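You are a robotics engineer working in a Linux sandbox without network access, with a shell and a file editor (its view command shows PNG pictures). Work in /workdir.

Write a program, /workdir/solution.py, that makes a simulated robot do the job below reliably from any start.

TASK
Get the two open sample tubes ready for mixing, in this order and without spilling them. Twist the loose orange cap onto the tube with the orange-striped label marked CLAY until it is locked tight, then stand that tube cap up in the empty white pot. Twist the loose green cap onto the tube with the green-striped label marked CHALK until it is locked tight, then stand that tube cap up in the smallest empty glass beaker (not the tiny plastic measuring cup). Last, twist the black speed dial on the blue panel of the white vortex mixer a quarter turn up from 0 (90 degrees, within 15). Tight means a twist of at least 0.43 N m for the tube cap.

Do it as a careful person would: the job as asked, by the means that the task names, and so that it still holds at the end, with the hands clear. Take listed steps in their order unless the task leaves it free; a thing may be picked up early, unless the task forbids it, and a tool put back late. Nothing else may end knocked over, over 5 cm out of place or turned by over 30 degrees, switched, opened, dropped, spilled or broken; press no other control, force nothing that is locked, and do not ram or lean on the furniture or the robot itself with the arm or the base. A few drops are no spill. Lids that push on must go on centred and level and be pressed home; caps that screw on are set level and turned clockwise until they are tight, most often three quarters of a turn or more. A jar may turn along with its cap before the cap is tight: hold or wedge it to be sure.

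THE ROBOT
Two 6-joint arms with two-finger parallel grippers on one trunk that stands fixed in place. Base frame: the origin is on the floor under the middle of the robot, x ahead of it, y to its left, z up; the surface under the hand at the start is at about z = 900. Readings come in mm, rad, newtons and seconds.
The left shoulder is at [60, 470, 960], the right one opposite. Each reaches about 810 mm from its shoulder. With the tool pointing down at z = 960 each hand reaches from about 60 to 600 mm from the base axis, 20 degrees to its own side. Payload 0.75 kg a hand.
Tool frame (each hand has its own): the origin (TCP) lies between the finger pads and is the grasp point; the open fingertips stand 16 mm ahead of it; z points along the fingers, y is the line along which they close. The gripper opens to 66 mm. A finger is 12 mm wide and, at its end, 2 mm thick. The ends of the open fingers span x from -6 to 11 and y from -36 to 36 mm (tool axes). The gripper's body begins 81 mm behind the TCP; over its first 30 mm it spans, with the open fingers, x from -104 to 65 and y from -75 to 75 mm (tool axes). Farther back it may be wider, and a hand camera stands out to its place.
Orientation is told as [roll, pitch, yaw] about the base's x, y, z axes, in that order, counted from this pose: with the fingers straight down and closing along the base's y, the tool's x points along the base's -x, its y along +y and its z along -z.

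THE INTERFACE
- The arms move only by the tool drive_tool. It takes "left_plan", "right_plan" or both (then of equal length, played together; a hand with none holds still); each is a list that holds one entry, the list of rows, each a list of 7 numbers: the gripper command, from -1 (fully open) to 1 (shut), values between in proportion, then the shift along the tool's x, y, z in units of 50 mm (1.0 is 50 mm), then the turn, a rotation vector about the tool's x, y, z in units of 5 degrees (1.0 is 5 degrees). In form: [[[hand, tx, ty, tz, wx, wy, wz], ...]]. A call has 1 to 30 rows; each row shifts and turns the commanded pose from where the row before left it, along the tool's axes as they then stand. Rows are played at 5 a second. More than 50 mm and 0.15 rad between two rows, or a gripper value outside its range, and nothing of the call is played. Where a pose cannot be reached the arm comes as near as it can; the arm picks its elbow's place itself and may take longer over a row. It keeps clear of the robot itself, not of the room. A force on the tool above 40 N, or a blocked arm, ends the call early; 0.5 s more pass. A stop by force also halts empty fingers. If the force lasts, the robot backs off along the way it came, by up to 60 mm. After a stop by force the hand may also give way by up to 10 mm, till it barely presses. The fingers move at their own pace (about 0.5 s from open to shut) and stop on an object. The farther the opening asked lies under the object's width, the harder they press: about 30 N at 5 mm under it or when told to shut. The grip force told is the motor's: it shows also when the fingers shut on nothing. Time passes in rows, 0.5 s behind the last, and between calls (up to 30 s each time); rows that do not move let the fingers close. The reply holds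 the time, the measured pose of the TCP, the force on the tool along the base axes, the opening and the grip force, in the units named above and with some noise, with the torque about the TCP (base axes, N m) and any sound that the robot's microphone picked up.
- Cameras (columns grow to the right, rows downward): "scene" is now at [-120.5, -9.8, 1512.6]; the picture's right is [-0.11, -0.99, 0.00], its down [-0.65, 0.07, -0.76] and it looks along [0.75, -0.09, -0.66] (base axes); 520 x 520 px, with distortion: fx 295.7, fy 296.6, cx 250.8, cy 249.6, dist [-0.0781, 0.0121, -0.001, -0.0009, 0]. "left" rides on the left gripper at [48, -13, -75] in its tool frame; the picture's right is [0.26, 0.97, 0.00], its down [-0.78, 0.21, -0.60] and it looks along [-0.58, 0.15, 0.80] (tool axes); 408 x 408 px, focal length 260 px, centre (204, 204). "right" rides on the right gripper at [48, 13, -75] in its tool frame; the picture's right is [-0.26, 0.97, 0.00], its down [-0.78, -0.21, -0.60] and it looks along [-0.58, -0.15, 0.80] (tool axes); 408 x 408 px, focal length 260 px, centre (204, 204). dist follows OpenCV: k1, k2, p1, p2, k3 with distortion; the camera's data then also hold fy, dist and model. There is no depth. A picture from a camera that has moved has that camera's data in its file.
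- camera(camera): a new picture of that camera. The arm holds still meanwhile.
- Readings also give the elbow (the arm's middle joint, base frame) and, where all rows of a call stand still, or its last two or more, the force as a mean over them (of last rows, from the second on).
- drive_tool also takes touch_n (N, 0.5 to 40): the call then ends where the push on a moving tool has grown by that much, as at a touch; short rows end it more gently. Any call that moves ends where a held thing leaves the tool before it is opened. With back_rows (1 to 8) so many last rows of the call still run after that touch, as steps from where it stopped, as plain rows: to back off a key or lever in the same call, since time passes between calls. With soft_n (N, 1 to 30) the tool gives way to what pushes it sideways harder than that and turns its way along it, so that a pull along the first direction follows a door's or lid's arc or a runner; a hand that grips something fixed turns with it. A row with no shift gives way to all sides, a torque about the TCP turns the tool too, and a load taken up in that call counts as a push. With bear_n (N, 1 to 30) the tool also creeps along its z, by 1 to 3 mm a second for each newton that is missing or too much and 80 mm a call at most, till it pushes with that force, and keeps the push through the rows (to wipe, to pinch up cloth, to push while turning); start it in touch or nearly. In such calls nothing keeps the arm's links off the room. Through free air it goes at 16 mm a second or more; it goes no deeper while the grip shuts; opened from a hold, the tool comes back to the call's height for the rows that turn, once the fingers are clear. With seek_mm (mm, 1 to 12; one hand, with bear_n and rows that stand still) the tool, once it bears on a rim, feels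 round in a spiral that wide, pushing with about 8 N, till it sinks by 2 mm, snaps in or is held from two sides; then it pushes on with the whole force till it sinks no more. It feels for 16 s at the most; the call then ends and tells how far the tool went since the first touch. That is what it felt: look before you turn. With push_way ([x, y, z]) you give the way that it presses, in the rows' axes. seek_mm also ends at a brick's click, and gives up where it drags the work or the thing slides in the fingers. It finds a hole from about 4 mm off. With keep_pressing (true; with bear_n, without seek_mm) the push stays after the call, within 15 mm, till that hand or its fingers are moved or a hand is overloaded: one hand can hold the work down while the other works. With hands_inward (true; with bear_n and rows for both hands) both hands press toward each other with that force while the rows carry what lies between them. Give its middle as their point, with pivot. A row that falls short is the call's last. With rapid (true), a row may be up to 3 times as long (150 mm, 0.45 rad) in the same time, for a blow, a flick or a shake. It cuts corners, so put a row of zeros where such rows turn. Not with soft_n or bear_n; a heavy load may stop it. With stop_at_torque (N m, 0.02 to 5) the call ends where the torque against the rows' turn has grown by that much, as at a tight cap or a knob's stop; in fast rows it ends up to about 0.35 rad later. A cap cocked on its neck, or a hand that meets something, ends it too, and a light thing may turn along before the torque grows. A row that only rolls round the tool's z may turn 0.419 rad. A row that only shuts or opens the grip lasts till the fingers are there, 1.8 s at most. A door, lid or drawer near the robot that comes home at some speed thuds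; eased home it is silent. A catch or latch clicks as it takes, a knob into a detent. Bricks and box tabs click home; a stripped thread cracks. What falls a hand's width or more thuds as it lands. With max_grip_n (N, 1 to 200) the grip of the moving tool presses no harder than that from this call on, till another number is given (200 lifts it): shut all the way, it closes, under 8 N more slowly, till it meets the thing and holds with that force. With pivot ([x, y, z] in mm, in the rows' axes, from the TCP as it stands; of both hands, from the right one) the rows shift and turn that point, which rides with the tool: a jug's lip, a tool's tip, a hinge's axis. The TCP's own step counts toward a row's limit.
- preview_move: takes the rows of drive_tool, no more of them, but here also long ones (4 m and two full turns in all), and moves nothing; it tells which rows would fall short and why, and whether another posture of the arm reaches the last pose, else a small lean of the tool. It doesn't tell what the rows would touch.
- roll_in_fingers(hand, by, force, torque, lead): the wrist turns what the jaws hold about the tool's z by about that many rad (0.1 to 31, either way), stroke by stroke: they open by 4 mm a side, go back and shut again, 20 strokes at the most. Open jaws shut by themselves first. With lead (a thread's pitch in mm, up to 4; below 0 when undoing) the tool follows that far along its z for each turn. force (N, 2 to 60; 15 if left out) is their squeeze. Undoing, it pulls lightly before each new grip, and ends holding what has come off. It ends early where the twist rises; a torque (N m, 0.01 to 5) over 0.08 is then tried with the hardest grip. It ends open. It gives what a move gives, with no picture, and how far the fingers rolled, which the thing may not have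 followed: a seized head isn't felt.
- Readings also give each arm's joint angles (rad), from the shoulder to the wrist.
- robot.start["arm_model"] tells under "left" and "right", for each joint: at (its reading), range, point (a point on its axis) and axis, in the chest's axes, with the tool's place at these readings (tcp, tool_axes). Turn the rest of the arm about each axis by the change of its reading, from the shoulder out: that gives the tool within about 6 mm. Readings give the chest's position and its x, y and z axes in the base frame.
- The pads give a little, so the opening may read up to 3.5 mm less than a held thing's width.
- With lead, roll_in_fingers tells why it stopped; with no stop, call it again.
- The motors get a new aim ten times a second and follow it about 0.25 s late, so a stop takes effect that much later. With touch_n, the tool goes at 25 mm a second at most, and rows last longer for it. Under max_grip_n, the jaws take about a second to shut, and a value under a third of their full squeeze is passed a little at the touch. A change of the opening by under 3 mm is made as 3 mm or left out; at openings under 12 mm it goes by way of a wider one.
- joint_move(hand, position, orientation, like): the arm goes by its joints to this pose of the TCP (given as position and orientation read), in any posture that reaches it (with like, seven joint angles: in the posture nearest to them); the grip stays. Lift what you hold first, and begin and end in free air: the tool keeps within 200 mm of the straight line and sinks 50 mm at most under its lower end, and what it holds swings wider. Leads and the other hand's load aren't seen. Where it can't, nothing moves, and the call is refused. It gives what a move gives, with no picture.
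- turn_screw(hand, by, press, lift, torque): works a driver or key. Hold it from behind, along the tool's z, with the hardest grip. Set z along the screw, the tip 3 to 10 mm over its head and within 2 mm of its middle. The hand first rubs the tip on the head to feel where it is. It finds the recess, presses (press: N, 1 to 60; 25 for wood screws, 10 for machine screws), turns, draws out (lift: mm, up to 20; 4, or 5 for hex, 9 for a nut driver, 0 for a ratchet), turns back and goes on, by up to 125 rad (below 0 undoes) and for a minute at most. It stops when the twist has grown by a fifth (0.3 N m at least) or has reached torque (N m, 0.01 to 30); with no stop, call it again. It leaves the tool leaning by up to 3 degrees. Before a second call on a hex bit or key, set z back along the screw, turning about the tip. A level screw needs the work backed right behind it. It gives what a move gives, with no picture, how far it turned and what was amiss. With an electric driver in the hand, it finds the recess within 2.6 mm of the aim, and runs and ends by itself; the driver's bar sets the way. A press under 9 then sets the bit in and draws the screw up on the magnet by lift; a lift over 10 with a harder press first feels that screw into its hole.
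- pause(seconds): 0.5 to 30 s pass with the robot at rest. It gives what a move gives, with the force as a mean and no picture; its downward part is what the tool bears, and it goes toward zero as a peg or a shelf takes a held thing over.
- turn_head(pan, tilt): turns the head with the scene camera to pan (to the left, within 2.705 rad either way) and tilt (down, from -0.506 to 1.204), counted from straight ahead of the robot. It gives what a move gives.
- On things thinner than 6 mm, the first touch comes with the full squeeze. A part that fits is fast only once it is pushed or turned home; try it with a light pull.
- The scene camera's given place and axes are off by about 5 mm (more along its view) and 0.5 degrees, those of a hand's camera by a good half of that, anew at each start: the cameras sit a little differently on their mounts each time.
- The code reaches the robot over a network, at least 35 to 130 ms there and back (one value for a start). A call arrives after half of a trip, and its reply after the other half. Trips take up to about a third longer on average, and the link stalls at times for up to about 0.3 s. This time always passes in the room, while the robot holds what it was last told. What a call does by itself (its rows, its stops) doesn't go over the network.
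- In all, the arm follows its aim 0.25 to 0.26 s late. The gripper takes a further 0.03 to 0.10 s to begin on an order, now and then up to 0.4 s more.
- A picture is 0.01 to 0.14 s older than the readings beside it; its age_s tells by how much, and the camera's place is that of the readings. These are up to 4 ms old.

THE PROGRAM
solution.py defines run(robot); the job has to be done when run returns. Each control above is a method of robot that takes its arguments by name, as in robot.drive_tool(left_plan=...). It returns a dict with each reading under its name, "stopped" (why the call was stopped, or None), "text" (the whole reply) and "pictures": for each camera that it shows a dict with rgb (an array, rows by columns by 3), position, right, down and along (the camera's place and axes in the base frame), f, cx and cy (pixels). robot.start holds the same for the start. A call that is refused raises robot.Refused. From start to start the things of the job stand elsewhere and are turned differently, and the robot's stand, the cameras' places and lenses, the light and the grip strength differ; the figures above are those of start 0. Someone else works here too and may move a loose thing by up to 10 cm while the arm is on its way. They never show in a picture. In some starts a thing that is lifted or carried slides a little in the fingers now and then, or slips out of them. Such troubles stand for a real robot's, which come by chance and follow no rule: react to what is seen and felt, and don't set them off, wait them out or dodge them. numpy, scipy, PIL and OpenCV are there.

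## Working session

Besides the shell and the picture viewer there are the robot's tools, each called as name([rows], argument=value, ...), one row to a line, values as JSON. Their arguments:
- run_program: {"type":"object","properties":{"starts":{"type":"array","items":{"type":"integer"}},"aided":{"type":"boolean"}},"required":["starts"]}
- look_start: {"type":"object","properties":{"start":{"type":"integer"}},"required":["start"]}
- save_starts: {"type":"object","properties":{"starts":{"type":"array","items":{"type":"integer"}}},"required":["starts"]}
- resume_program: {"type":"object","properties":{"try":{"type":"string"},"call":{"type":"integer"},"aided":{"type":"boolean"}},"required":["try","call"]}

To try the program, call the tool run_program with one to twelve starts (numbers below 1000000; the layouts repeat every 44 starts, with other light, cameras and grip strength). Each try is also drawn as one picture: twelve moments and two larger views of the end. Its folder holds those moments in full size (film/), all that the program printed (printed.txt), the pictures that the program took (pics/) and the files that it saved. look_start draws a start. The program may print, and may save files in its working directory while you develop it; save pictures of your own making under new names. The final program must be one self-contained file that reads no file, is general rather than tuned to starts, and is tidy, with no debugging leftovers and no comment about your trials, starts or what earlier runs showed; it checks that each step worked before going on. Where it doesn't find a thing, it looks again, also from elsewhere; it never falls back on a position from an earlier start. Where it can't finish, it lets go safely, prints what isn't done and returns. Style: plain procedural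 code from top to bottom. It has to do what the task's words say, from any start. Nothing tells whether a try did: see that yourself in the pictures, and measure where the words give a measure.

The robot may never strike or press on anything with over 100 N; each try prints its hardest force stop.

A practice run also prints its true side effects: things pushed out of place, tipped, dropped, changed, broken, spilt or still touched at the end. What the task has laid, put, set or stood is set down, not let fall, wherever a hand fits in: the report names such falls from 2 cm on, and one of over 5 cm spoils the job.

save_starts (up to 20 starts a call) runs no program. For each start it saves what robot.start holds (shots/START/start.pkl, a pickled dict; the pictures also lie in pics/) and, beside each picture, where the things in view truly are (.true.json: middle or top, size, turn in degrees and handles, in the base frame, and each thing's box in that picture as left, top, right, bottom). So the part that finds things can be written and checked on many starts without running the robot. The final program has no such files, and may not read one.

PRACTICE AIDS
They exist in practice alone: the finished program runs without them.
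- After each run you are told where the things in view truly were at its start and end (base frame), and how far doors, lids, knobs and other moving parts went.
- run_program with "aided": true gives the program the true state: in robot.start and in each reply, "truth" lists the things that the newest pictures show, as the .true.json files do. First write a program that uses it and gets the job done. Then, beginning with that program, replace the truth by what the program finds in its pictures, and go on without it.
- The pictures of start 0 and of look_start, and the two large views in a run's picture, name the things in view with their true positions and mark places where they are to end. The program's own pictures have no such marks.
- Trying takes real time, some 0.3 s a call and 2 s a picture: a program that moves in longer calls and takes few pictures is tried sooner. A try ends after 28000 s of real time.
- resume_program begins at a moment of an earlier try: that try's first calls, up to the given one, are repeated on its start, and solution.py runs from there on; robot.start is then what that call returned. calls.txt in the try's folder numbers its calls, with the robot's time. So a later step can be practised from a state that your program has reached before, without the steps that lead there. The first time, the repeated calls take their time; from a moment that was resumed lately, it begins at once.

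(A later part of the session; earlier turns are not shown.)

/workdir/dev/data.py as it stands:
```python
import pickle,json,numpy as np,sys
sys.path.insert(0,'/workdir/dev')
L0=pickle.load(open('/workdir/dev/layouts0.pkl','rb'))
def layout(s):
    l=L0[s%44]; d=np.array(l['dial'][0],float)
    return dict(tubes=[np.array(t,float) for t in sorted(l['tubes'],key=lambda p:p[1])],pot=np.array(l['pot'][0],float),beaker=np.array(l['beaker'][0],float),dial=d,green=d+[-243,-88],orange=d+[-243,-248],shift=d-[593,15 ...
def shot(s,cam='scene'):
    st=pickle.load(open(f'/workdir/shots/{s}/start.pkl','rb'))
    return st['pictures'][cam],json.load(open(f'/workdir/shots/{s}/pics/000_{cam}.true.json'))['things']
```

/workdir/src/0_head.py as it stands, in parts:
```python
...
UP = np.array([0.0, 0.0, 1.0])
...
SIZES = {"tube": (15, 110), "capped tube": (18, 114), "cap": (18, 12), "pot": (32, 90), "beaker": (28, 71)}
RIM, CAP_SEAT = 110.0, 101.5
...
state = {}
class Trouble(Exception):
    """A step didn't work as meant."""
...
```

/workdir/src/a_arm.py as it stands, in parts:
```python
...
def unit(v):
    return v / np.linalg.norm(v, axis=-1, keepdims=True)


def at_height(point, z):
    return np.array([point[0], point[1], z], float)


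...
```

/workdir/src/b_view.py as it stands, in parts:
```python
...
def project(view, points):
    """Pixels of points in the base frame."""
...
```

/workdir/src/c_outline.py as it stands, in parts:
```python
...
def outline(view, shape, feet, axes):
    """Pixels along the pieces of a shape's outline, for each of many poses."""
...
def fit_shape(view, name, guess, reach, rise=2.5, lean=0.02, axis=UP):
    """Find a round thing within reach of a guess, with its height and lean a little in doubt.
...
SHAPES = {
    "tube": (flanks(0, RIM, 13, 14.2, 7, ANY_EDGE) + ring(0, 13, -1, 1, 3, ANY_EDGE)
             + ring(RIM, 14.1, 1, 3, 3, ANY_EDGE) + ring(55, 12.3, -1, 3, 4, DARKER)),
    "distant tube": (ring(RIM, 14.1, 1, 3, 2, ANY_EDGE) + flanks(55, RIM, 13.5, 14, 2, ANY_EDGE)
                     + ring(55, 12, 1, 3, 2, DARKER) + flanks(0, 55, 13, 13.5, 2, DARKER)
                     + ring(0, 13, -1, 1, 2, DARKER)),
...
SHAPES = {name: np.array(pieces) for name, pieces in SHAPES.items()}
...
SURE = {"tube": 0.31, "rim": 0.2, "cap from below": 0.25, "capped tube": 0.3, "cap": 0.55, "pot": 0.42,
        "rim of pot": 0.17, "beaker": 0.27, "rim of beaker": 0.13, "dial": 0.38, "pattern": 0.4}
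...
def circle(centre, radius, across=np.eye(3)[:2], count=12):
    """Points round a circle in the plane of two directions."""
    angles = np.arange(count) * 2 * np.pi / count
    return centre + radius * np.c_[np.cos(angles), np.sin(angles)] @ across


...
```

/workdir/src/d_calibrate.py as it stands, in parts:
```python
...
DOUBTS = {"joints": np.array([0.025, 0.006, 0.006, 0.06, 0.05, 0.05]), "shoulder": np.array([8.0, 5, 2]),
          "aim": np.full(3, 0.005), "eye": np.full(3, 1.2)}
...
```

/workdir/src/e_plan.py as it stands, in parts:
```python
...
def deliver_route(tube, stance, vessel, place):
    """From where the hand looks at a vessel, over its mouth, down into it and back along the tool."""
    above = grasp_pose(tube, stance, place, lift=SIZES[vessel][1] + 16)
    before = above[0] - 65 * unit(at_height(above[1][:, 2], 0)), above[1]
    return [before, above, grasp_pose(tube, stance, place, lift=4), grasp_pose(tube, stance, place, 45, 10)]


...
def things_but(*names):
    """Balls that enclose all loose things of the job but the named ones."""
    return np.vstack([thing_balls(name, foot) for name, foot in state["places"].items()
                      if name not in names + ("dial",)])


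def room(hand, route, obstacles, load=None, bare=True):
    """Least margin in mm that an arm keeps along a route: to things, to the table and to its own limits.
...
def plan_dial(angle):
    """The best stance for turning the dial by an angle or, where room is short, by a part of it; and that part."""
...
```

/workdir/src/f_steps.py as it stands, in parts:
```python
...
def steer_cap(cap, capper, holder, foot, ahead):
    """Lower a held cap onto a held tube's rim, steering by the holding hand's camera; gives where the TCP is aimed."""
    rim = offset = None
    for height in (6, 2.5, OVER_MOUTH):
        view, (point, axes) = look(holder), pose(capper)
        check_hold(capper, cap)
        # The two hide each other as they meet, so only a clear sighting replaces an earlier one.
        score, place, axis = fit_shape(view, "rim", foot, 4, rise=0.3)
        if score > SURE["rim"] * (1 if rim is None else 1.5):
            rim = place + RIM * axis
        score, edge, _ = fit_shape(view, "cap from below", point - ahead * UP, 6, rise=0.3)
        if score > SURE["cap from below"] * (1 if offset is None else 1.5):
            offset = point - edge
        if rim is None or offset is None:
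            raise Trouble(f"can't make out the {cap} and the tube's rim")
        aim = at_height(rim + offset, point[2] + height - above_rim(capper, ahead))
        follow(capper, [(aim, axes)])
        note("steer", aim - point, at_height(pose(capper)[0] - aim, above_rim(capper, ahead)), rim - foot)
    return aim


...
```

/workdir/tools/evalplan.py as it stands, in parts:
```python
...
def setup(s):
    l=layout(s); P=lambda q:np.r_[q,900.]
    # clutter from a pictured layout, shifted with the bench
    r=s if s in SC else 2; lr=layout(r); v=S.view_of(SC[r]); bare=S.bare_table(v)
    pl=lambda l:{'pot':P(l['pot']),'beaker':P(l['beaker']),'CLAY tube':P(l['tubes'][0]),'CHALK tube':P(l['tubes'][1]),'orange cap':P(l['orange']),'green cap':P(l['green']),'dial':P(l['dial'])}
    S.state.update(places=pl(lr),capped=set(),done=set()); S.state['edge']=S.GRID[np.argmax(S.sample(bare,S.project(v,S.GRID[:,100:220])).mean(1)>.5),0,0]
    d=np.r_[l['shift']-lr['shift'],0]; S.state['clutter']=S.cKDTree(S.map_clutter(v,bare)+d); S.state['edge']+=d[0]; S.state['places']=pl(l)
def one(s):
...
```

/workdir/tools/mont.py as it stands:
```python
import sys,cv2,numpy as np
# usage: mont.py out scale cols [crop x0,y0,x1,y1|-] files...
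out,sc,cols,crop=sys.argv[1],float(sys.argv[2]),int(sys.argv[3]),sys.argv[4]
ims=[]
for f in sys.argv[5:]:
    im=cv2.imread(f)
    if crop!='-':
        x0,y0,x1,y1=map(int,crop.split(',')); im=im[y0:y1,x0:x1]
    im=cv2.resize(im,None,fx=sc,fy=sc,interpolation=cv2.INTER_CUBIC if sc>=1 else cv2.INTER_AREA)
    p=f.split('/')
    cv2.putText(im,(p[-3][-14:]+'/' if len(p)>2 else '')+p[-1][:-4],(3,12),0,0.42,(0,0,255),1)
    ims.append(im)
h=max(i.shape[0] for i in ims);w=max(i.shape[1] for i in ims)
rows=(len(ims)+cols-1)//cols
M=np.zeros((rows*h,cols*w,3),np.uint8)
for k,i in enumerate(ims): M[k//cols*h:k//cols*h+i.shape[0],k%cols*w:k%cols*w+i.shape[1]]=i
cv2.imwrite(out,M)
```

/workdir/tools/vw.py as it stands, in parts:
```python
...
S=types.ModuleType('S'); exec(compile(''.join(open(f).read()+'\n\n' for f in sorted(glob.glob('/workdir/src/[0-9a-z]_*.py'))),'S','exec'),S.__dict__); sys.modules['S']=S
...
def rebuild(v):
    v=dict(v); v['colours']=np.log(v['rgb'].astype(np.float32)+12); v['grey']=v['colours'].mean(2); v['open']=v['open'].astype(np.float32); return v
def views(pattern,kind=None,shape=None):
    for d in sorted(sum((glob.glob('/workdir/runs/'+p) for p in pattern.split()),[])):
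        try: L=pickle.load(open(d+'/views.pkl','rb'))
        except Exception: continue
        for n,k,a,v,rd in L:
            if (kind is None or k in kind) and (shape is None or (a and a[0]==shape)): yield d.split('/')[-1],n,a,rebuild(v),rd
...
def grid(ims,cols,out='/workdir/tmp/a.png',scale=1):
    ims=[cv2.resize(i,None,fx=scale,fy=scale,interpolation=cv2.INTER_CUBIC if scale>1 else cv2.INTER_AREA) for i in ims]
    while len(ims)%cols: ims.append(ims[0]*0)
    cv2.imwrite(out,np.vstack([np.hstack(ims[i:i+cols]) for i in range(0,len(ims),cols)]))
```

run_program(starts=[8960,8975])

```text
start 8960: the program ran to its end; ended at 858 s after 510 calls; force stops 0; side effects: none; picture: runs/048_start8960/film.png
truly, at the start (base frame, mm): sample tube middle [445.0, -193.0, 955.0], turned 64.0 degrees; rod pot middle [565.0, -172.0, 945.0], turned 157.0 degrees; sample tube middle [453.0, -125.0, 955.0], turned -3.0 degrees; small beaker middle [668.0, -113.0, 936.0], turned -55.0 degrees; vortex speed dial middle [593.0, 58.0, 953.0], turned to 0.0 degrees (shut 0.0, open 180.0); tube cap middle [350.0, -190.0, 906.0], turned -90.0 degrees; tube cap middle [350.0, -30.0, 906.0], turned -90.0 degrees; heat dial middle [559.0, 370.0, 951.0], turned to 0.0 degrees (shut 0.0, open 180.0); beaker with blue crystals middle [580.0, 485.0, 947.0], turned -90.0 degrees; large beaker middle [595.0, 590.0, 956.0], turned -90.0 degrees; stir dial middle [559.0, 270.0, 951.0], turned to 0.0 degrees (shut 0.0, open 180.0); measuring cup middle [542.0, -395.0, 919.0], turned -90.0 degrees; glass beaker middle [408.0, -537.0, 945.0], turned -115.0 degrees; tube cap middle [341.0, -590.0, 993.0], turned -110.0 degrees; sample tube middle [341.0, -590.0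, 948.0], turned -110.0 degrees
truly, at the end (base frame, mm): sample tube middle [322.0, 56.0, 955.0], turned 92.0 degrees; rod pot middle [565.0, -172.0, 945.0], turned 157.0 degrees; sample tube middle [453.0, -125.0, 955.0], turned -3.0 degrees; small beaker middle [668.0, -113.0, 936.0], turned -55.0 degrees; vortex speed dial middle [593.0, 58.0, 953.0], turned to 0.0 degrees (shut 0.0, open 180.0); tube cap middle [341.0, -590.0, 993.0], turned -110.0 degrees; glass beaker middle [408.0, -537.0, 945.0], turned -115.0 degrees; sample tube middle [341.0, -590.0, 948.0], turned -110.0 degrees; rubber stopper middle [403.0, -554.0, 922.0], turned -90.0 degrees; tube cap middle [350.0, -190.0, 906.0], turned -90.0 degrees; heat dial middle [559.0, 370.0, 951.0], turned to 0.0 degrees (shut 0.0, open 180.0); measuring cup middle [542.0, -395.0, 919.0], turned -90.0 degrees; stir dial middle [559.0, 270.0, 951.0], turned to 0.0 degrees (shut 0.0, open 180.0); beaker with blue crystals middle [580.0, 485.0, 947.0], turned -90.0 degrees; rate key middle [514.0, -607.0, 945.0], slid to -0.0 (shut 0.0, open 2.0); volume key middle [514.0, -631.0, 945.0], slid to -0.0 (shut 0.0, open 2.0)
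truly, parts that move: vortex speed dial turns from 0 (shut) to 180 (open) degrees: 0 at the start, 0 to 0 on the way, 0 at the end; heat dial turns from 0 (shut) to 180 (open) degrees: 0 at the start, 0 to 0 on the way, 0 at the end; stir dial turns from 0 (shut) to 180 (open) degrees: 0 at the start, 0 to 0 on the way, 0 at the end; rate key slides from 0 (shut) to 2 (open) mm: -0 at the start, -0 to -0 on the way, -0 at the end; stop key slides from 0 (shut) to 2 (open) mm: -0 at the start, -0 to -0 on the way, -0 at the end; run key slides from 0 (shut) to 2 (open) mm: -0 at the start, -0 to -0 on the way, -0 at the end; volume key slides from 0 (shut) to 2 (open) mm: -0 at the start, -0 to -0 on the way, -0 at the end; vortex cup slides from 0 (shut) to 4 (open) mm: -0 at the start, -0 to -0 on the way, -0 at the end
screw_on found no good place for the CLAY tube
screw_on found no good place for the CLAY tube
screw_on found no good place for the CLAY tube
screw_on found no good place for the CLAY tube
screw_on found no good place for the CLAY tube
Not done: the orange cap isn't tight on the CLAY tube; the CLAY tube doesn't stand in the pot; the green cap isn't tight on the CHALK tube; the CHALK tube doesn't stand in the beaker; the dial isn't set

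start 8975: the program ran to its end; ended at 517 s after 299 calls; force stops 0; side effects: none; picture: runs/048_start8975/film.png
truly, at the start (base frame, mm): sample tube middle [456.0, -26.0, 955.0], turned -89.0 degrees; rod pot middle [668.0, 149.0, 945.0], turned 168.0 degrees; sample tube middle [420.0, 176.0, 955.0], turned 150.0 degrees; small beaker middle [536.0, 150.0, 936.0], turned 166.0 degrees; vortex speed dial middle [593.0, 358.0, 953.0], turned to 0.0 degrees (shut 0.0, open 180.0); tube cap middle [341.0, -290.0, 993.0], turned -110.0 degrees; syringe tip cap middle [390.0, -472.0, 908.0], turned -90.0 degrees; steel nut middle [369.0, -390.0, 902.0], turned -75.0 degrees; sample tube middle [341.0, -290.0, 948.0], turned -110.0 degrees; tube cap middle [350.0, 270.0, 906.0], turned -90.0 degrees; tube cap middle [350.0, 110.0, 906.0], turned -90.0 degrees; run key middle [514.0, -379.0, 945.0], slid to -0.0 (shut 0.0, open 2.0); volume key middle [514.0, -331.0, 945.0], slid to -0.0 (shut 0.0, open 2.0); glass beaker middle [408.0, -237.0, 945.0], turned -115.0 degrees; syringe middle [665.0, -500.0, 1003.0], turned 131.0 degrees; buffer stopcock middle [664.0, -550.0, 1014.0], turned to 0.0 degrees (shut 0.0, open 90.0)
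truly, at the end (base frame, mm): sample tube middle [667.0, 147.0, 959.0], turned -88.0 degrees; rod pot middle [668.0, 149.0, 945.0], turned 168.0 degrees; sample tube middle [537.0, 148.0, 959.0], turned 133.0 degrees; small beaker middle [536.0, 150.0, 936.0], turned 166.0 degrees; vortex speed dial middle [593.0, 357.0, 953.0], turned to 89.7 degrees (shut 0.0, open 180.0); tube cap middle [341.0, -290.0, 993.0], turned -110.0 degrees; sample tube middle [341.0, -290.0, 948.0], turned -110.0 degrees; steel nut middle [369.0, -390.0, 902.0], turned -75.0 degrees; syringe tip cap middle [390.0, -472.0, 908.0], turned -90.0 degrees; glass beaker middle [408.0, -237.0, 945.0], turned -115.0 degrees; run key middle [514.0, -379.0, 945.0], slid to -0.0 (shut 0.0, open 2.0); stop key middle [514.0, -355.0, 945.0], slid to -0.0 (shut 0.0, open 2.0); volume key middle [514.0, -331.0, 945.0], slid to -0.0 (shut 0.0, open 2.0); rate key middle [514.0, -307.0, 945.0], slid to -0.0 (shut 0.0, open 2.0); tube cap middle [537.0, 148.0, 1011.0], turned 143.0 degrees; stir dial middle [559.0, 570.0, 951.0], turned to 0.0 degrees (shut 0.0, open 180.0)
truly, parts that move: vortex speed dial turns from 0 (shut) to 180 (open) degrees: 0 at the start, 0 to 89.7 on the way, 89.7 at the end; run key slides from 0 (shut) to 2 (open) mm: -0 at the start, -0 to -0 on the way, -0 at the end; volume key slides from 0 (shut) to 2 (open) mm: -0 at the start, -0 to -0 on the way, -0 at the end; buffer stopcock turns from 0 (shut) to 90 (open) degrees: 0 at the start, 0 to 0 on the way, 0 at the end; buffer syringe plunger slides from 60 (shut) to 0 (open) mm: 19 at the start, 19 to 19 on the way, 19 at the end; stir dial turns from 0 (shut) to 180 (open) degrees: 0 at the start, 0 to 0 on the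 way, 0 at the end; vortex cup slides from 0 (shut) to 4 (open) mm: -0 at the start, -0 to -0 on the way, -0 at the end; stop key slides from 0 (shut) to 2 (open) mm: -0 at the start, -0 to -0 on the way, -0 at the end
Done.
```

```bash
cd /workdir; grep -E " (plan|stances|survey#[0-9]+) " runs/048_start8960/dbg.txt | head -18 | cut -c1-210; echo; grep -E "measure#[0-9]+ (rim|cap from)|stances|grip" runs/048_start8975/dbg.txt | head -14 | cut -c1-150; ls runs/047_start8975/pics | tr '\n' ' ' | cut -c1-1500
```

```text
7/7 survey#3 orang[348.,-193.] green[348.,-36.]
72/173 survey#41 orang[348.,-193.] green[348.,-36.] pot[561.,-181.] dial[587.,52.] CLAY [440.,-200.] CHALK[448.,-131.] beake[666.,-119.]
72/173 plan (56.20 (CLAY tube (right -0.30 0.90 3.14) [320.,50.,900.]) (right 0.00 0.08 0.00) None)
72/173 stances (CLAY tube (right -0.30 0.90 3.14) [320.,50.,900.]) ((right 0.00 0.08 0.00) None)
96/213 survey#44 orang[348.,-193.] green[348.,-36.] pot[561.,-181.] dial[587.,52.] CLAY [320.,50.] CHALK[448.,-131.] beake[666.,-119.]
96/213 plan (50.08 (CLAY tube (left 0.30 0.90 3.14) [320.,50.,900.]) (right 0.00 0.08 0.00) None)
96/213 stances (CLAY tube (left 0.30 0.90 3.14) [320.,50.,900.]) ((right 0.00 0.08 0.00) None)
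117/247 survey#47 orang[348.,-193.] green[348.,-36.] pot[561.,-181.] dial[587.,52.] CLAY [320.,50.] CHALK[448.,-131.] beake[666.,-119.]
117/247 plan (50.08 (CLAY tube (left 0.30 0.90 3.14) [320.,50.,900.]) (right 0.00 0.08 0.00) None)
117/247 stances (CLAY tube (left 0.30 0.90 3.14) [320.,50.,900.]) ((right 0.00 0.08 0.00) None)
139/281 survey#50 orang[348.,-193.] green[348.,-36.] pot[561.,-181.] dial[587.,52.] CLAY [320.,50.] CHALK[448.,-131.] beake[666.,-119.]
139/281 plan (50.08 (CLAY tube (left 0.30 0.90 3.14) [320.,50.,900.]) (right 0.00 0.08 0.00) None)
139/281 stances (CLAY tube (left 0.30 0.90 3.14) [320.,50.,900.]) ((right 0.00 0.08 0.00) None)
162/316 survey#53 orang[348.,-193.] green[348.,-36.] pot[561.,-181.] dial[587.,52.] CLAY [320.,50.] CHALK[448.,-131.] beake[666.,-119.]
162/316 plan (50.08 (CLAY tube (left 0.30 0.90 3.14) [320.,50.,900.]) (right 0.00 0.08 0.00) None)
162/316 stances (CLAY tube (left 0.30 0.90 3.14) [320.,50.,900.]) ((right 0.00 0.08 0.00) None)
183/349 survey#56 orang[348.,-193.] green[348.,-36.] pot[561.,-181.] dial[587.,52.] CLAY [320.,50.] CHALK[448.,-131.] beake[666.,-119.]
183/349 plan (50.08 (CLAY tube (left 0.30 0.90 3.14) [320.,50.,900.]) (right 0.00 0.08 0.00) None)

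68/161 stances (CLAY tube (left 0.30 0.90 3.14) [395.,-100.,900.]) ((left 0.00 0.08 0.00) None)
75/175 grip CLAY tube left 25.80
91/195 stances (orange cap (left 0.30 1.25 3.14) [320.,0.,900.]) ((left 0.00 0.08 0.00) None)
99/210 grip orange cap left 34.40
115/231 stances None ((left 0.00 0.08 0.00) (right 0.00 1.57 0.00))
122/241 grip orange cap right 34.20
134/260 grip CLAY tube 23.80
139/268 measure#51 rim  0.51 [389.8,-96.2,900.1] [0.003,0.003,1.] [393.9,-100.4,900.]
139/268 measure#52 cap from below  0.67 [391.4,-96.4,1024.2] [0.013,-0.001,1.] [393.4,-100.1,1024.1]
141/270 measure#53 rim  0.61 [389.7,-95.2,900.2] [0.004,-0.007,1.] [393.9,-100.4,900.]
141/270 measure#54 cap from below  0.58 [390.6,-96.3,1013.7] [0.004,-0.009,1.] [392.9,-100.2,1013.7]
143/272 measure#55 rim  0.60 [389.9,-95.4,900.2] [0.003,-0.006,1.] [393.9,-100.4,900.]
143/272 measure#56 cap from below  0.57 [389.8,-95.9,1013.8] [0.005,-0.009,1.] [392.,-99.6,1013.8]
166/311 stances None ((left -0.30 0.55 3.14) 106 (left -0.30 0.55 3.14))
000_left.json 000_left.png 000_right.json 000_right.png 000_scene.json 000_scene.png 007_scene.json 007_scene.png 008_scene.json 008_scene.png 009_left.json 009_left.png 012_left.json 012_left.png 014_left.json 014_left.png 017_left.json 017_left.png 019_left.json 019_left.png 022_left.json 022_left.png 024_left.json 024_left.png 026_left.json 026_left.png 029_left.json 029_left.png 032_right.json 032_right.png 035_right.json 035_right.png 037_right.json 037_right.png 039_right.json 039_right.png 042_right.json 042_right.png 044_right.json 044_right.png 047_right.json 047_right.png 049_right.json 049_right.png 052_right.json 052_right.png 054_scene.json 054_scene.png 055_scene.json 055_scene.png 059_left.json 059_left.png 064_left.json 064_left.png 069_left.json 069_left.png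 075_right.json 075_right.png 081_left.json 081_left.png 088_left.json 088_left.png 090_left.json 090_left.png 109_scene.json 109_scene.png 110_scene.json 110_scene.png 113_left.json 113_left.png 116_left.json 116_left.png 135_scene.json 135_scene.png 136_scene.json 136_scene.png 139_right.json 139_right.png 141_right.json 141_right.png 149_right.json 149_right.png 152_right.json 152_right.png 163_left.json 163_left.png 184_scene.json 184_scene.png 185_scene.json 185_scene.png 188_right.json 188_right.png 190_right.json 190_right.png 196_right.json 196_right.png 200_right.json 200_right.png 210_left.json 210_left.png 229_scene.json 229_scene.png 230_scene.json 230_scene.png 233_right.json 233_right.png 235
```

```bash
cd /workdir; ls tools dev exp; ls runs/047_start8975/pics/*.png | sed 's/.*\///; s/.png//' | tail -n +46 | head -24 | tr '\n' ' '; python3 tools/mont.py tmp/a.png 1 3 - runs/047_start8975/pics/163_left.png runs/047_start8975/pics/210_left.png runs/048_start8975/dbg/51.png
```

```text
dev:
__pycache__
capfit.py
data.py
harness.py
kin.py
layouts0.pkl
layouts_raw.pkl
manh.py
mock.py

exp:
common.py
dev.py
e1.py
e10.py
e11.py
e12.py
e13.py
e14.py
e2.py
e3.py
e4.py
e5.py
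e6.py
e7.py
e8.py
e9.py
lay.py
p1.py

tools:
cal.py
cal2.py
cal3.py
cal3a.py
cal4.py
cal5.py
camerr.py
capz.py
cmpfit.py
dialfit.py
ev2.py
evalbare.py
evalfit.py
evalplan.py
evalsurvey.py
evalsurvey2.py
final.sh
fit30.py
fric.py
fric2.py
layouts.py
leads.py
leads2.py
lg.sh
meanpatch.py
mk.sh
mont.py
moved.py
pics.py
rel.py
sagfit.py
scenemean.py
seatbias.py
seatfit.py
shapefit.py
showbad.py
showshots.py
sing.py
small.py
steer.py
steer2.py
sum.sh
summ.py
t1.py
t2.py
t3.py
tagpics.py
taufit.py
tipfit.py
tips.py
tr.py
unwrap.py
vessel.py
vw.py
zoomtube.py
188_right 190_right 196_right 200_right 210_left 229_scene 230_scene 233_right 235_right 243_right 247_right 255_left 257_left 259_left 288_scene 289_scene 292_left 294_left 298_left 300_left 307_left 318_left 322_scene 323_scene 
```

View /workdir/tmp/a.png

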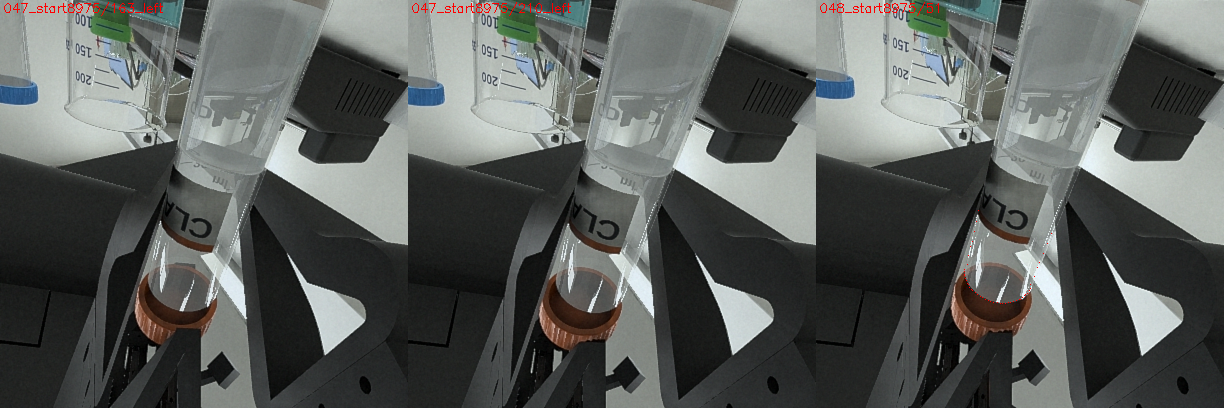

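```bash
cd /workdir; cat > tmp/t1.py <<'E'
import sys; sys.path.insert(0,'/workdir/tools')
from vw import *
np.set_printoptions(precision=2)
rows=[];caps=[];last=None
for d,n,a,v,rd in views('044_* 045_* 046_* 048_*',['measure']):
    name,val,foot,axis,guess=a
    if name=='rim':
        first=(last is None or last[0]!=d or n-last[1]>2); last=(d,n)
        if not first: continue
        # holder's TCP from the view
        axes=v['axes']@v['facing'].T; tcp=v['place']-axes@v['mount']
        ax=S.unit(S.at_height(axes[:,2],0)); side=np.cross(S.UP,ax)
        mid=foot+68*axis
        rows.append([val,(foot-guess)@ax,(foot-guess)@side,(mid-tcp)@ax,(mid-tcp)@side]); keep=n
    if name=='cap from below' and n==keep+1: caps.append([val,(foot-guess)@ax,(foot-guess)@side])
r=np.array(rows); print(len(r)); print(np.percentile(r,[0,5,50,95,100],axis=0)); print(np.percentile(caps,[0,5,50,95,100],axis=0))
v=[v for d,n,a,v,rd in views('048_start8975',['measure'],'rim')][0]
for f in ('163','210'):
    w=rebuild(dict(v,rgb=cv2.imread('/workdir/runs/047_start8975/pics/%s_left.png'%f)[...,::-1]))
    for name,g in (('rim',[393.9,-100.4,900]),('cap from below',[393.4,-100.1,1024.1])):
        for reach,rise in ((4,.3),(6,.3),(9,.3),(9,3)):
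            s,ft,ax=S.fit_shape(w,name,np.array(g),reach,rise=rise); print(f,name,reach,rise,'%.2f'%s,ft)
E
OMP_NUM_THREADS=1 OPENBLAS_NUM_THREADS=1 python3 tmp/t1.py; grep -E "^(15[5-9]|16[0-3])\b" runs/047_start8975/calls.txt | cut -c1-160; cat tools/evalplan.py
```

```text
73
[[ 0.49 -6.26 -5.47 -7.4  -5.19]
 [ 0.51 -2.53 -3.62 -5.1  -3.44]
 [ 0.59  0.72 -0.3  -0.89  0.04]
 [ 0.69  3.66  2.87  5.97  3.8 ]
 [ 0.73  5.77  4.25  7.32  5.85]]
[[ 0.45 -5.85 -4.09]
 [ 0.53 -3.   -2.86]
 [ 0.69 -0.04  0.23]
 [ 0.79  2.36  2.54]
 [ 0.81  2.89  3.09]]
163 rim 4 0.3 0.18 [395.2  -98.98 900.07]
163 rim 6 0.3 0.19 [395.21 -99.01 900.07]
163 rim 9 0.3 0.59 [387.36 -94.54 900.13]
163 rim 9 3 0.60 [389.09 -94.72 901.75]
163 cap from below 4 0.3 0.53 [ 396.56 -101.95 1024.1 ]
163 cap from below 6 0.3 0.63 [ 391.05  -95.16 1024.13]
163 cap from below 9 0.3 0.64 [ 391.05  -95.15 1024.12]
163 cap from below 9 3 0.58 [ 399.21 -104.51 1027.71]
210 rim 4 0.3 0.16 [394.41 -99.49 900.04]
210 rim 6 0.3 0.12 [395.   -95.15 899.97]
210 rim 9 0.3 0.55 [386.91 -92.98 900.  ]
210 rim 9 3 0.60 [387.99 -94.29 901.8 ]
210 cap from below 4 0.3 0.57 [ 395.63 -100.67 1024.15]
210 cap from below 6 0.3 0.61 [ 388.63  -94.16 1024.12]
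210 cap from below 9 0.3 0.63 [ 388.62  -94.15 1024.12]
210 cap from below 9 3 0.64 [ 389.22  -94.72 1025.61]
155 294.5 s drive_tool
156 297.4 s drive_tool
157 297.4 s camera
158 297.5 s camera
159 300.5 s drive_tool
160 302.2 s drive_tool
161 302.3 s camera
162 304.5 s drive_tool
163 304.6 s camera
import sys;sys.path.insert(0,'/workdir/tools')
from vw import *
import json
from data import layout
from multiprocessing import Pool
np.set_printoptions(precision=0); S.state['errors']={h:{k:0*v for k,v in S.DOUBTS.items()} for h in S.HANDS}
SC={}
for f in sorted(glob.glob('/workdir/runs/0[2-9]*/pics/007_scene.png')):
    if int(f.split('/')[3][:3])>=24: SC[int(f.split('start')[1].split('/')[0])%44]=dict(json.load(open(f[:-3]+'json')),rgb=cv2.imread(f)[...,::-1])
def setup(s):
    l=layout(s); P=lambda q:np.r_[q,900.]
    # clutter from a pictured layout, shifted with the bench
    r=s if s in SC else 2; lr=layout(r); v=S.view_of(SC[r]); bare=S.bare_table(v)
    pl=lambda l:{'pot':P(l['pot']),'beaker':P(l['beaker']),'CLAY tube':P(l['tubes'][0]),'CHALK tube':P(l['tubes'][1]),'orange cap':P(l['orange']),'green cap':P(l['green']),'dial':P(l['dial'])}
    S.state.update(places=pl(lr),capped=set(),done=set()); S.state['edge']=S.GRID[np.argmax(S.sample(bare,S.project(v,S.GRID[:,100:220])).mean(1)>.5),0,0]
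    d=np.r_[l['shift']-lr['shift'],0]; S.state['clutter']=S.cKDTree(S.map_clutter(v,bare)+d); S.state['edge']+=d[0]; S.state['places']=pl(l)
def one(s):
    setup(s); out=f'{s:2d}'; t=time.time(); PL=S.state['places']; costs=[]
    S.note=lambda k,b,*a:costs.append(b[0])
    for tube,cap,ves in S.JOBS:
        try:
            out+=' || '
            for it in range(4):
                errand,hold,fetch=S.plan_capping(tube,cap)
                if errand: n,st,spot=errand; out+=f'{n.split()[1][0].upper()}{np.linalg.norm(spot-PL[n]):.0f}({costs[-1]:.0f}) '; PL[n]=spot
                else: out+=f'{hold[0][0]}{hold[1]} {PL[tube][0]:.0f},{PL[tube][1]:.0f}({costs[-1]:.0f}) '; break
            del PL[cap]; S.state['capped'].add(tube); here=PL[tube]; 
            try: er,a,lf,b=S.plan_delivery(tube,ves); out+=f'D{"!!" if er else ""} {a[0][0]} {b[2]} {lf}({costs[-1]:.0f})'
            finally: PL[tube]=PL[ves]+[0,0,7]
        except S.Trouble as e: out+=str(e)[9:22]
    try: out+=' || dial %s(%.0f)'%(' '.join(str(x)[:4] for x in (lambda a,b:(*a,b))(*S.plan_dial(np.pi/2))),costs[-1])
    except S.Trouble as e: out+=str(e)
    return out+' %.0fs'%(time.time()-t)
if __name__=='__main__': print('\n'.join(Pool(2).map(one,list(map(int,sys.argv[1:])) or range(44),1)))
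```

```bash
cd /workdir; cat > tmp/t1.py <<'E'
import sys; sys.path.insert(0,'/workdir/tools')
from vw import *
from multiprocessing import Pool
np.set_printoptions(precision=2)
def job(pat):
    out=[]
    for d,n,a,v,rd in views(pat,['measure']):
        name,val,foot,axis,guess=a
        if name not in ('rim','cap from below'): continue
        s,f,ax=S.fit_shape(v,name,guess,9,rise=.3)
        h=110 if name=='rim' else 0
        out.append((d,n,name,val,s,np.linalg.norm((f+h*ax-foot-h*axis)[:2])))
    return out
R=sum(Pool(2).map(job,['044_*','045_*','046_*','048_*']),[])
for name in ('rim','cap from below'):
    r=[x for x in R if x[2]==name]; print(name,len(r),np.percentile([x[5] for x in r],[50,90,99,100]))
    for x in r:
        if x[5]>0.8: print('  ',x[0],x[1],'%.2f %.2f %.1f'%x[3:])
E
OMP_NUM_THREADS=1 OPENBLAS_NUM_THREADS=1 python3 tmp/t1.py
```

```text
rim 240 [ 0.02  0.09  0.66 10.05]
   044_start8823 55 0.66 0.66 6.1
   044_start8838 69 0.50 0.52 10.1
cap from below 240 [0.01 0.02 0.47 5.92]
   045_start8856 53 0.31 0.28 2.5
   046_start8895 50 0.28 0.28 5.9
```

```bash
cd /workdir; for p in "044_start8823 55" "044_start8838 69"; do set -- $p; n=$2; grep -E "measure#($((n-4))|$((n-3))|$((n-2))|$((n-1))|$n|$((n+1))|$((n+2))|$((n+3))) " runs/$1/dbg.txt | cut -c1-140; echo; done
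cat > tmp/t1.py <<'E'
import sys; sys.path.insert(0,'/workdir/tools')
from vw import *
ims=[]
for pat,k in (('044_start8823',55),('044_start8838',69)):
  for d,n,a,v,rd in views(pat,['measure']):
    if n!=k: continue
    name,val,foot,axis,guess=a
    s,f,ax=S.fit_shape(v,name,guess,9,rise=.3); print(foot+110*axis,f+110*ax)
    for ff,aa in ((foot,axis),(f,ax)):
        im=cv2.resize(v['rgb'][...,::-1],None,fx=2,fy=2,interpolation=cv2.INTER_CUBIC)
        for p in S.outline(v,S.SHAPES['rim'],ff[None],aa[None]).reshape(-1,2)[::2]: cv2.circle(im,(int(2*p[0]+1),int(2*p[1]+1)),1,(0,255,255),-1)
        c=(2*S.project(v,ff+100*aa)).astype(int); ims.append(im[c[1]-130:c[1]+170,c[0]-140:c[0]+140] if c[1]+170<816 else im[516:816,c[0]-140:c[0]+140])
grid(ims,4)
E
OMP_NUM_THREADS=1 OPENBLAS_NUM_THREADS=1 python3 tmp/t1.py
```

```text
131/272 measure#51 tube  0.54 [376.7,152.1,899.8] [-0.02,0.005,1.] [380.,150.,900.]
134/280 measure#52 tube  0.58 [376.5,152.,899.9] [-0.015,0.016,1.] [376.7,152.1,900.]
141/291 measure#53 rim  0.69 [377.4,151.7,899.9] [-0.004,0.001,1.] [376.5,152.,900.]
141/291 measure#54 cap from below  0.71 [375.9,152.9,1022.9] [0.018,0.002,1.] [377.3,152.4,1022.8]
143/293 measure#55 rim  0.66 [378.6,150.2,899.9] [-0.013,0.013,1.] [376.5,152.,900.]
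143/293 measure#56 cap from below  0.76 [377.2,151.9,1017.] [0.02,0.001,1.] [378.6,151.7,1016.9]
145/295 measure#57 rim  0.71 [378.,150.9,899.9] [-0.005,0.008,1.] [376.5,152.,900.]
145/295 measure#58 cap from below  0.74 [377.4,151.4,1012.6] [0.019,-0.001,1.] [378.9,151.5,1012.5]

196/358 measure#65 cap  0.93 [357.4,116.8,899.9] [-0.002,0.005,1.] [356.2,118.6,900.]
199/361 measure#66 cap  0.89 [357.5,116.7,899.3] [-0.002,0.001,1.] [357.4,116.8,900.]
208/372 measure#67 tube  0.46 [448.9,150.,899.8] [-0.015,0.024,1.] [450.,150.,900.]
211/379 measure#68 tube  0.52 [447.7,150.5,900.2] [-0.009,0.015,1.] [448.9,150.,900.]
220/392 measure#69 rim  0.50 [445.1,154.4,900.] [0.011,-0.019,1.] [447.7,150.5,900.]
220/392 measure#70 cap from below  0.75 [447.5,150.7,1023.1] [0.006,0.012,1.] [448.1,150.5,1023.1]
222/394 measure#71 rim  0.57 [445.5,152.6,900.1] [0.008,-0.001,1.] [447.7,150.5,900.]
222/394 measure#72 cap from below  0.67 [446.9,151.6,1015.5] [0.024,0.004,1.] [447.5,151.3,1015.4]

[ 377.1  151.6 1009.9] [ 373.3  146.8 1010.1]
[ 446.3  152.3 1010. ] [ 441.3  143.6 1010.1]
```

View /workdir/tmp/a.png

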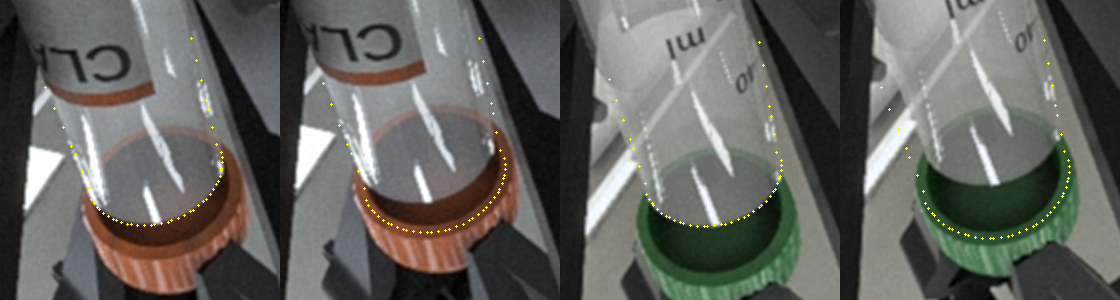

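```bash
cd /workdir; python3 - <<'E'
p='src/f_steps.py'; s=open(p).read()
old='''        # The two hide each other as they meet, so only a clear sighting replaces an earlier one.
        score, place, axis = fit_shape(view, "rim", foot, 4, rise=0.3)
        if score > SURE["rim"] * (1 if rim is None else 1.5):
            rim = place + RIM * axis
        score, edge, _ = fit_shape(view, "cap from below", point - ahead * UP, 6, rise=0.3)
'''
new='''        score, place, axis = fit_shape(view, "rim", foot if rim is None else rim - RIM * UP, 4, rise=0.3)
        if rim is None and score < 1.75 * SURE["rim"]:
            score, place, axis = fit_shape(view, "rim", foot, 10, rise=0.3)
        # The two hide each other as they meet, so only a clear sighting replaces an earlier one.
        if score > SURE["rim"] * (1 if rim is None else 1.5):
            rim = place + RIM * axis
        score, edge, _ = fit_shape(view, "cap from below", point - ahead * UP, 8, rise=0.3)
'''
assert old in s; open(p,'w').write(s.replace(old,new))
E
cat > tools/evalplan2.py <<'E'
import sys;sys.path.insert(0,'/workdir/tools')
from evalplan import *
# case = (mode, seed): 'n' noisy layout, 'm' one thing moved up to 10 cm, 'x' shuffled layout
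def scenario(mode,seed):
    s=seed%44; setup(s); r=np.random.default_rng([seed,ord(mode)]); PL=S.state['places']
    def ok(n,p): return all(np.linalg.norm(p-q)>S.SIZES.get(n.split()[-1],(50,))[0]+S.SIZES.get(m.split()[-1],(50,))[0]+(12 if mode=='m' else 25) for m,q in PL.items() if m!=n) and S.state['clutter'].query(p)[0]>S.SIZES[n.split()[-1]][0]+8 and p[0]>S.state['edge']+35
    if mode=='m':
        for _ in range(200):
            n=r.choice([k for k in PL if k!='dial']); a=r.uniform(0,7); p=PL[n]+r.uniform(40,100)*np.array([np.cos(a),np.sin(a),0])
            if ok(n,p): PL[n]=p; break
    if mode=='x':
        for n,key in (('CLAY tube',0),('CHALK tube',1),('pot','pot'),('beaker','beaker')):
            for _ in range(200):
                l=layout(int(r.integers(44))); p=np.r_[(l['tubes'][key] if key in (0,1) else l[key])-l['shift']+layout(s)['shift']+r.normal(0,12,2),900]
                if ok(n,p): PL[n]=p; break
    d=np.r_[r.normal(0,5,2),0]
    for n in PL: PL[n]=PL[n]+d+np.r_[r.normal(0,1.5,2),0]
    S.state['clutter']=S.cKDTree(S.state['clutter'].data+d); S.state['edge']+=5*np.round(r.normal(d[0],4)/5)
    S.state['errors']={h:{k:v*r.normal(0,.7,len(v)) for k,v in S.DOUBTS.items()} for h in S.HANDS}
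    for h in S.HANDS: S.state['errors'][h]['shoulder']+=0.7*d
    return r
def one2(case):
    r=scenario(*case); PL=S.state['places']; out='%s%-4d'%case; t=time.process_time(); costs=[]; bad=False; moves=0; worst=0
    S.note=lambda k,b,*a:costs.append(b[0])
    def prep(plan,*names):
        nonlocal out,moves,worst
        for it in range(8):
            errand,*st=plan(*names)
            if not errand: out+='(%.0f) '%costs[-1]; worst=max(worst,costs[-1]); return st
            n,_,spot=errand; out+='%s%.0f(%.0f) '%(n[:2],np.linalg.norm(spot-PL[n]),costs[-1]); PL[n]=spot+np.r_[r.normal(0,1,2),0]; moves+=1
        raise S.Trouble('LOOP')
    try:
        for tube,cap,ves in S.JOBS:
            out+='| C '; prep(S.plan_capping,tube,cap); del PL[cap]; S.state['capped'].add(tube); S.state['done'].add(cap)
            out+='D '; prep(S.plan_delivery,tube,ves); PL[tube]=PL[ves]+[0,0,5]; S.state['done']|={tube,ves}
        S.plan_dial(np.pi/2); out+='| dial(%.0f)'%costs[-1]
    except S.Trouble as e: out+='FAIL '+str(e); bad=True
    return bad,moves,worst,time.process_time()-t,out
if __name__=='__main__':
    cases=[]
    for a in sys.argv[1:]:
        lo,_,hi=a[1:].partition('-'); cases+=[(a[0],k) for k in range(int(lo),int(hi or lo)+1)]
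    R=Pool(2).map(one2,cases,1)
    for x in R:
        if x[0] or x[1]>4 or len(R)<15: print(x[4][:200],'%.0fs'%x[3])
    for m in 'nmx':
        q=np.array([x[:4] for x,c in zip(R,cases) if c[0]==m],float)
        if len(q): print(m,len(q),'fail',q[:,0].sum(),'moves %.2f'%q[:,1].mean(),'worst50/95 %s'%np.percentile(q[:,2],[50,95]),'time %.0f max %.0f'%(q[:,3].mean(),q[:,3].max()))
E
export OMP_NUM_THREADS=1 OPENBLAS_NUM_THREADS=1; time timeout 570 python3 tools/evalplan2.py n0-131
```

```text
n35  | C FAIL there is no room to cap the CLAY tube 2s
n116 | C CL155(14) (0) D (0) | C CH30(11) CH1(10) CH1(10) CH2(10) CH2(10) (0) D CH55(20) (8) | dial(0) 7s
n 132 fail 1.0 moves 1.78 worst50/95 [ 2. 13.] time 4 max 13
real	4m43.424s
user	8m48.047s
sys	0m3.399s
```

```bash
cd /workdir; export OMP_NUM_THREADS=1 OPENBLAS_NUM_THREADS=1; time timeout 575 python3 tools/evalplan2.py m0-87 x0-87
```

```text
m4   | C (5) D FAIL there is no way to bring the CLAY tube to the pot 3s
m7   | C or17(11) (4) D (2) | C CH97(13) (1) D FAIL there is no way to bring the CHALK tube to the beaker 3s
m9   | C CL48(11) (0) D (0) | C (0) D FAIL there is no way to bring the CHALK tube to the beaker 1s
m15  | C CL55(11) (0) D (0) | C CH113(13) (1) D FAIL there is no way to bring the CHALK tube to the beaker 1s
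m19  | C (13) D (2) | C CH44(11) (0) D FAIL there is no way to bring the CHALK tube to the beaker 2s
m35  | C CL349(40) CL3(51) CL0(50) CL0(50) CL3(51) CL1(50) CL0(50) CL1(50) FAIL LOOP 8s
m55  | C CL103(14) (1) D (0) | C CH39(11) (0) D FAIL there is no way to bring the CHALK tube to the beaker 1s
m79  | C FAIL there is no room to cap the CLAY tube 2s
m84  | C (6) D (0) | C CH40(20) (2) D FAIL there is no way to bring the CHALK tube to the beaker 4s
x4   | C CL189(34) (0) D (1) | C CH58(12) (1) D FAIL there is no way to bring the CHALK tube to the beaker 6s
x18  | C CL285(58) CL1(51) CL1(51) CL0(50) CL2(51) CL1(51) CL1(51) CL1(51) FAIL LOOP 9s
x31  | C CL133(31) (9) D (0) | C gr32(8) (0) D FAIL there is no way to bring the CHALK tube to the beaker 3s
x39  | C CL164(26) (1) D (0) | C CH85(12) CH3(10) (1) D FAIL there is no way to bring the CHALK tube to the beaker 4s
x44  | C CL84(14) (1) D (0) | C (0) D FAIL there is no way to bring the CHALK tube to the beaker 1s
x45  | C (0) D (0) | C CH130(13) (1) D FAIL there is no way to bring the CHALK tube to the beaker 1s
x48  | C (0) D (0) | C CH164(32) (2) D FAIL there is no way to bring the CHALK tube to the beaker 6s
x49  | C CL125(18) (4) D (0) | C CH222(16) (0) D FAIL there is no way to bring the CHALK tube to the beaker 11s
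x65  | C CL48(11) (0) D (0) | C CH47(11) (0) D FAIL there is no way to bring the CHALK tube to the beaker 2s
x71  | C CL84(34) (9) D (2) | C CH62(20) CH2(18) gr43(8) (0) D FAIL there is no way to bring the CHALK tube to the beaker 4s
x77  | C (0) D (0) | C CH47(11) (0) D FAIL there is no way to bring the CHALK tube to the beaker 1s
x80  | C CL77(12) (1) D (0) | C (0) D FAIL there is no way to bring the CHALK tube to the beaker 1s
m 88 fail 9.0 moves 1.74 worst50/95 [ 2. 14.] time 4 max 11
x 88 fail 12.0 moves 1.84 worst50/95 [ 2. 18.] time 3 max 11
real	5m40.012s
user	10m42.997s
sys	0m4.108s
```

```bash
cd /workdir; cat > tmp/t2.py <<'E'
import sys;sys.path.insert(0,'/workdir/tools')
from evalplan2 import *
def show(case):
    bad,*_,out=one2(case); PL=S.state['places']; o='%s%d '%case+' '.join('%s%s'%(n[:2],np.round(p[:2]).astype(int).tolist()) for n,p in PL.items())
    tube,ves=('CLAY tube','pot') if 'CLAY tube' not in S.state['done'] else ('CHALK tube','beaker')
    if 'bring' in out:
        def best(others,bare):
            b=(-99,)
            for dip,hand,veer in S.product((0.9,0.7,0.62,0.55,0.47,0.4,0.34,0.28,0.22,.15),S.HANDS,S.FINE_VEERS+(1,-1)):
                route=S.deliver_route(tube,(hand,veer,dip,np.pi),ves,PL[ves])
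                b=max(b,(round(float(min(S.room(hand,route[:3],others,tube,bare),S.room(hand,route[:1:-1],others,None,bare))),1),hand[0],veer,dip))
            return b
        o+='\n     all %s nothings %s noclutter %s'%(best(S.things_but(tube,ves),True),best(np.array([[0,0,0,1.]]),True),best(S.things_but(tube,ves),False))
    return o
cases=[(a[0],int(a[1:])) for a in sys.argv[1:]]
print('\n'.join(Pool(2).map(show,cases,1)))
E
export OMP_NUM_THREADS=1 OPENBLAS_NUM_THREADS=1; python3 tmp/t2.py m4 m7 m9 m15 m19 m55 m84 x4 x31 x39 x44 x45 x65 n35 m35 m79 x18
```

```text
m4 po[701, -41] be[644, 68] CL[447, -176] CH[444, 158] gr[394, 128] di[639, 215]
     all (1.2, 'r', 0.2, 0.15) nothings (1.2, 'r', 0.2, 0.15) noclutter (1.2, 'r', 0.2, 0.15)
m7 po[555, 69] be[650, 41] CL[555, 69] CH[428, 173] di[594, 250]
     all (-0.2, 'l', -0.65, 0.15) nothings (22.0, 'l', 0.5, 0.22) noclutter (-0.2, 'l', -0.65, 0.15)
m9 po[563, -107] be[707, 42] CL[563, -107] CH[363, 201] di[598, 163]
     all (4.7, 'l', 0.1, 0.15) nothings (4.7, 'l', 0.1, 0.15) noclutter (4.7, 'l', 0.1, 0.15)
m15 po[570, -24] be[672, -7] CL[570, -24] CH[409, 125] di[593, 162]
     all (-6.3, 'r', 0.3, 0.15) nothings (12.2, 'r', 0.1, 0.15) noclutter (-6.3, 'r', 0.3, 0.15)
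m19 po[524, -158] be[692, 25] CL[524, -158] CH[441, 174] di[593, 150]
     all (3.6, 'l', -0.1, 0.15) nothings (5.1, 'l', -0.1, 0.15) noclutter (5.1, 'l', -0.1, 0.15)
m55 po[534, -194] be[749, -88] CL[534, -194] CH[450, 150] di[597, 150]
     all (-22.0, 'r', 1, 0.9) nothings (-22.0, 'r', 1, 0.9) noclutter (-22.0, 'r', 1, 0.9)
m84 po[530, -324] be[724, -98] CL[530, -324] CH[395, -98] di[599, 53]
     all (10.4, 'r', -0.1, 0.15) nothings (10.4, 'r', -0.1, 0.15) noclutter (10.4, 'r', -0.1, 0.15)
x4 po[593, -51] be[698, -43] CL[593, -51] CH[415, 202] di[640, 212]
     all (-10.7, 'r', 0.2, 0.15) nothings (5.4, 'r', 0.1, 0.15) noclutter (-10.7, 'r', 0.2, 0.15)
x31 po[605, -249] be[736, 20] CL[605, -249] CH[414, 158] di[655, 113]
     all (-22.0, 'r', 1, 0.9) nothings (-22.0, 'r', 1, 0.9) noclutter (-22.0, 'r', 1, 0.9)
x39 po[593, -258] be[749, -90] CL[593, -258] CH[449, -150] di[643, 14]
     all (-22.0, 'r', 1, 0.9) nothings (-22.0, 'r', 1, 0.9) noclutter (-22.0, 'r', 1, 0.9)
x44 po[594, -118] be[675, -19] CL[594, -118] CH[449, 152] di[594, 153]
     all (-2.4, 'l', -0.1, 0.15) nothings (11.9, 'r', -0.1, 0.15) noclutter (-2.4, 'l', -0.1, 0.15)
x45 po[564, -43] be[724, 72] CL[564, -43] CH[400, 199] di[594, 211]
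     all (-1.5, 'l', -0.1, 0.15) nothings (-1.5, 'l', -0.1, 0.15) noclutter (-1.5, 'l', -0.1, 0.15)
x65 po[604, -164] be[704, 22] CL[604, -164] CH[381, 200] di[587, 154]
     all (-9.6, 'l', -0.1, 0.15) nothings (-9.6, 'l', -0.1, 0.15) noclutter (-9.6, 'l', -0.1, 0.15)
n35 po[629, -252] be[658, -162] CL[504, -168] CH[450, -106] or[353, -190] gr[352, -34] di[593, 58]
m35 po[638, -252] be[666, -162] CL[379, 102] CH[459, -104] or[358, -192] gr[357, -30] di[603, 55]
m79 po[579, -227] be[661, -161] CL[510, -170] CH[454, -102] or[354, -187] gr[352, -28] di[596, 60]
x18 po[561, -257] be[652, -160] CL[355, 73] CH[358, -119] or[342, -190] gr[343, -30] di[588, 57]
```

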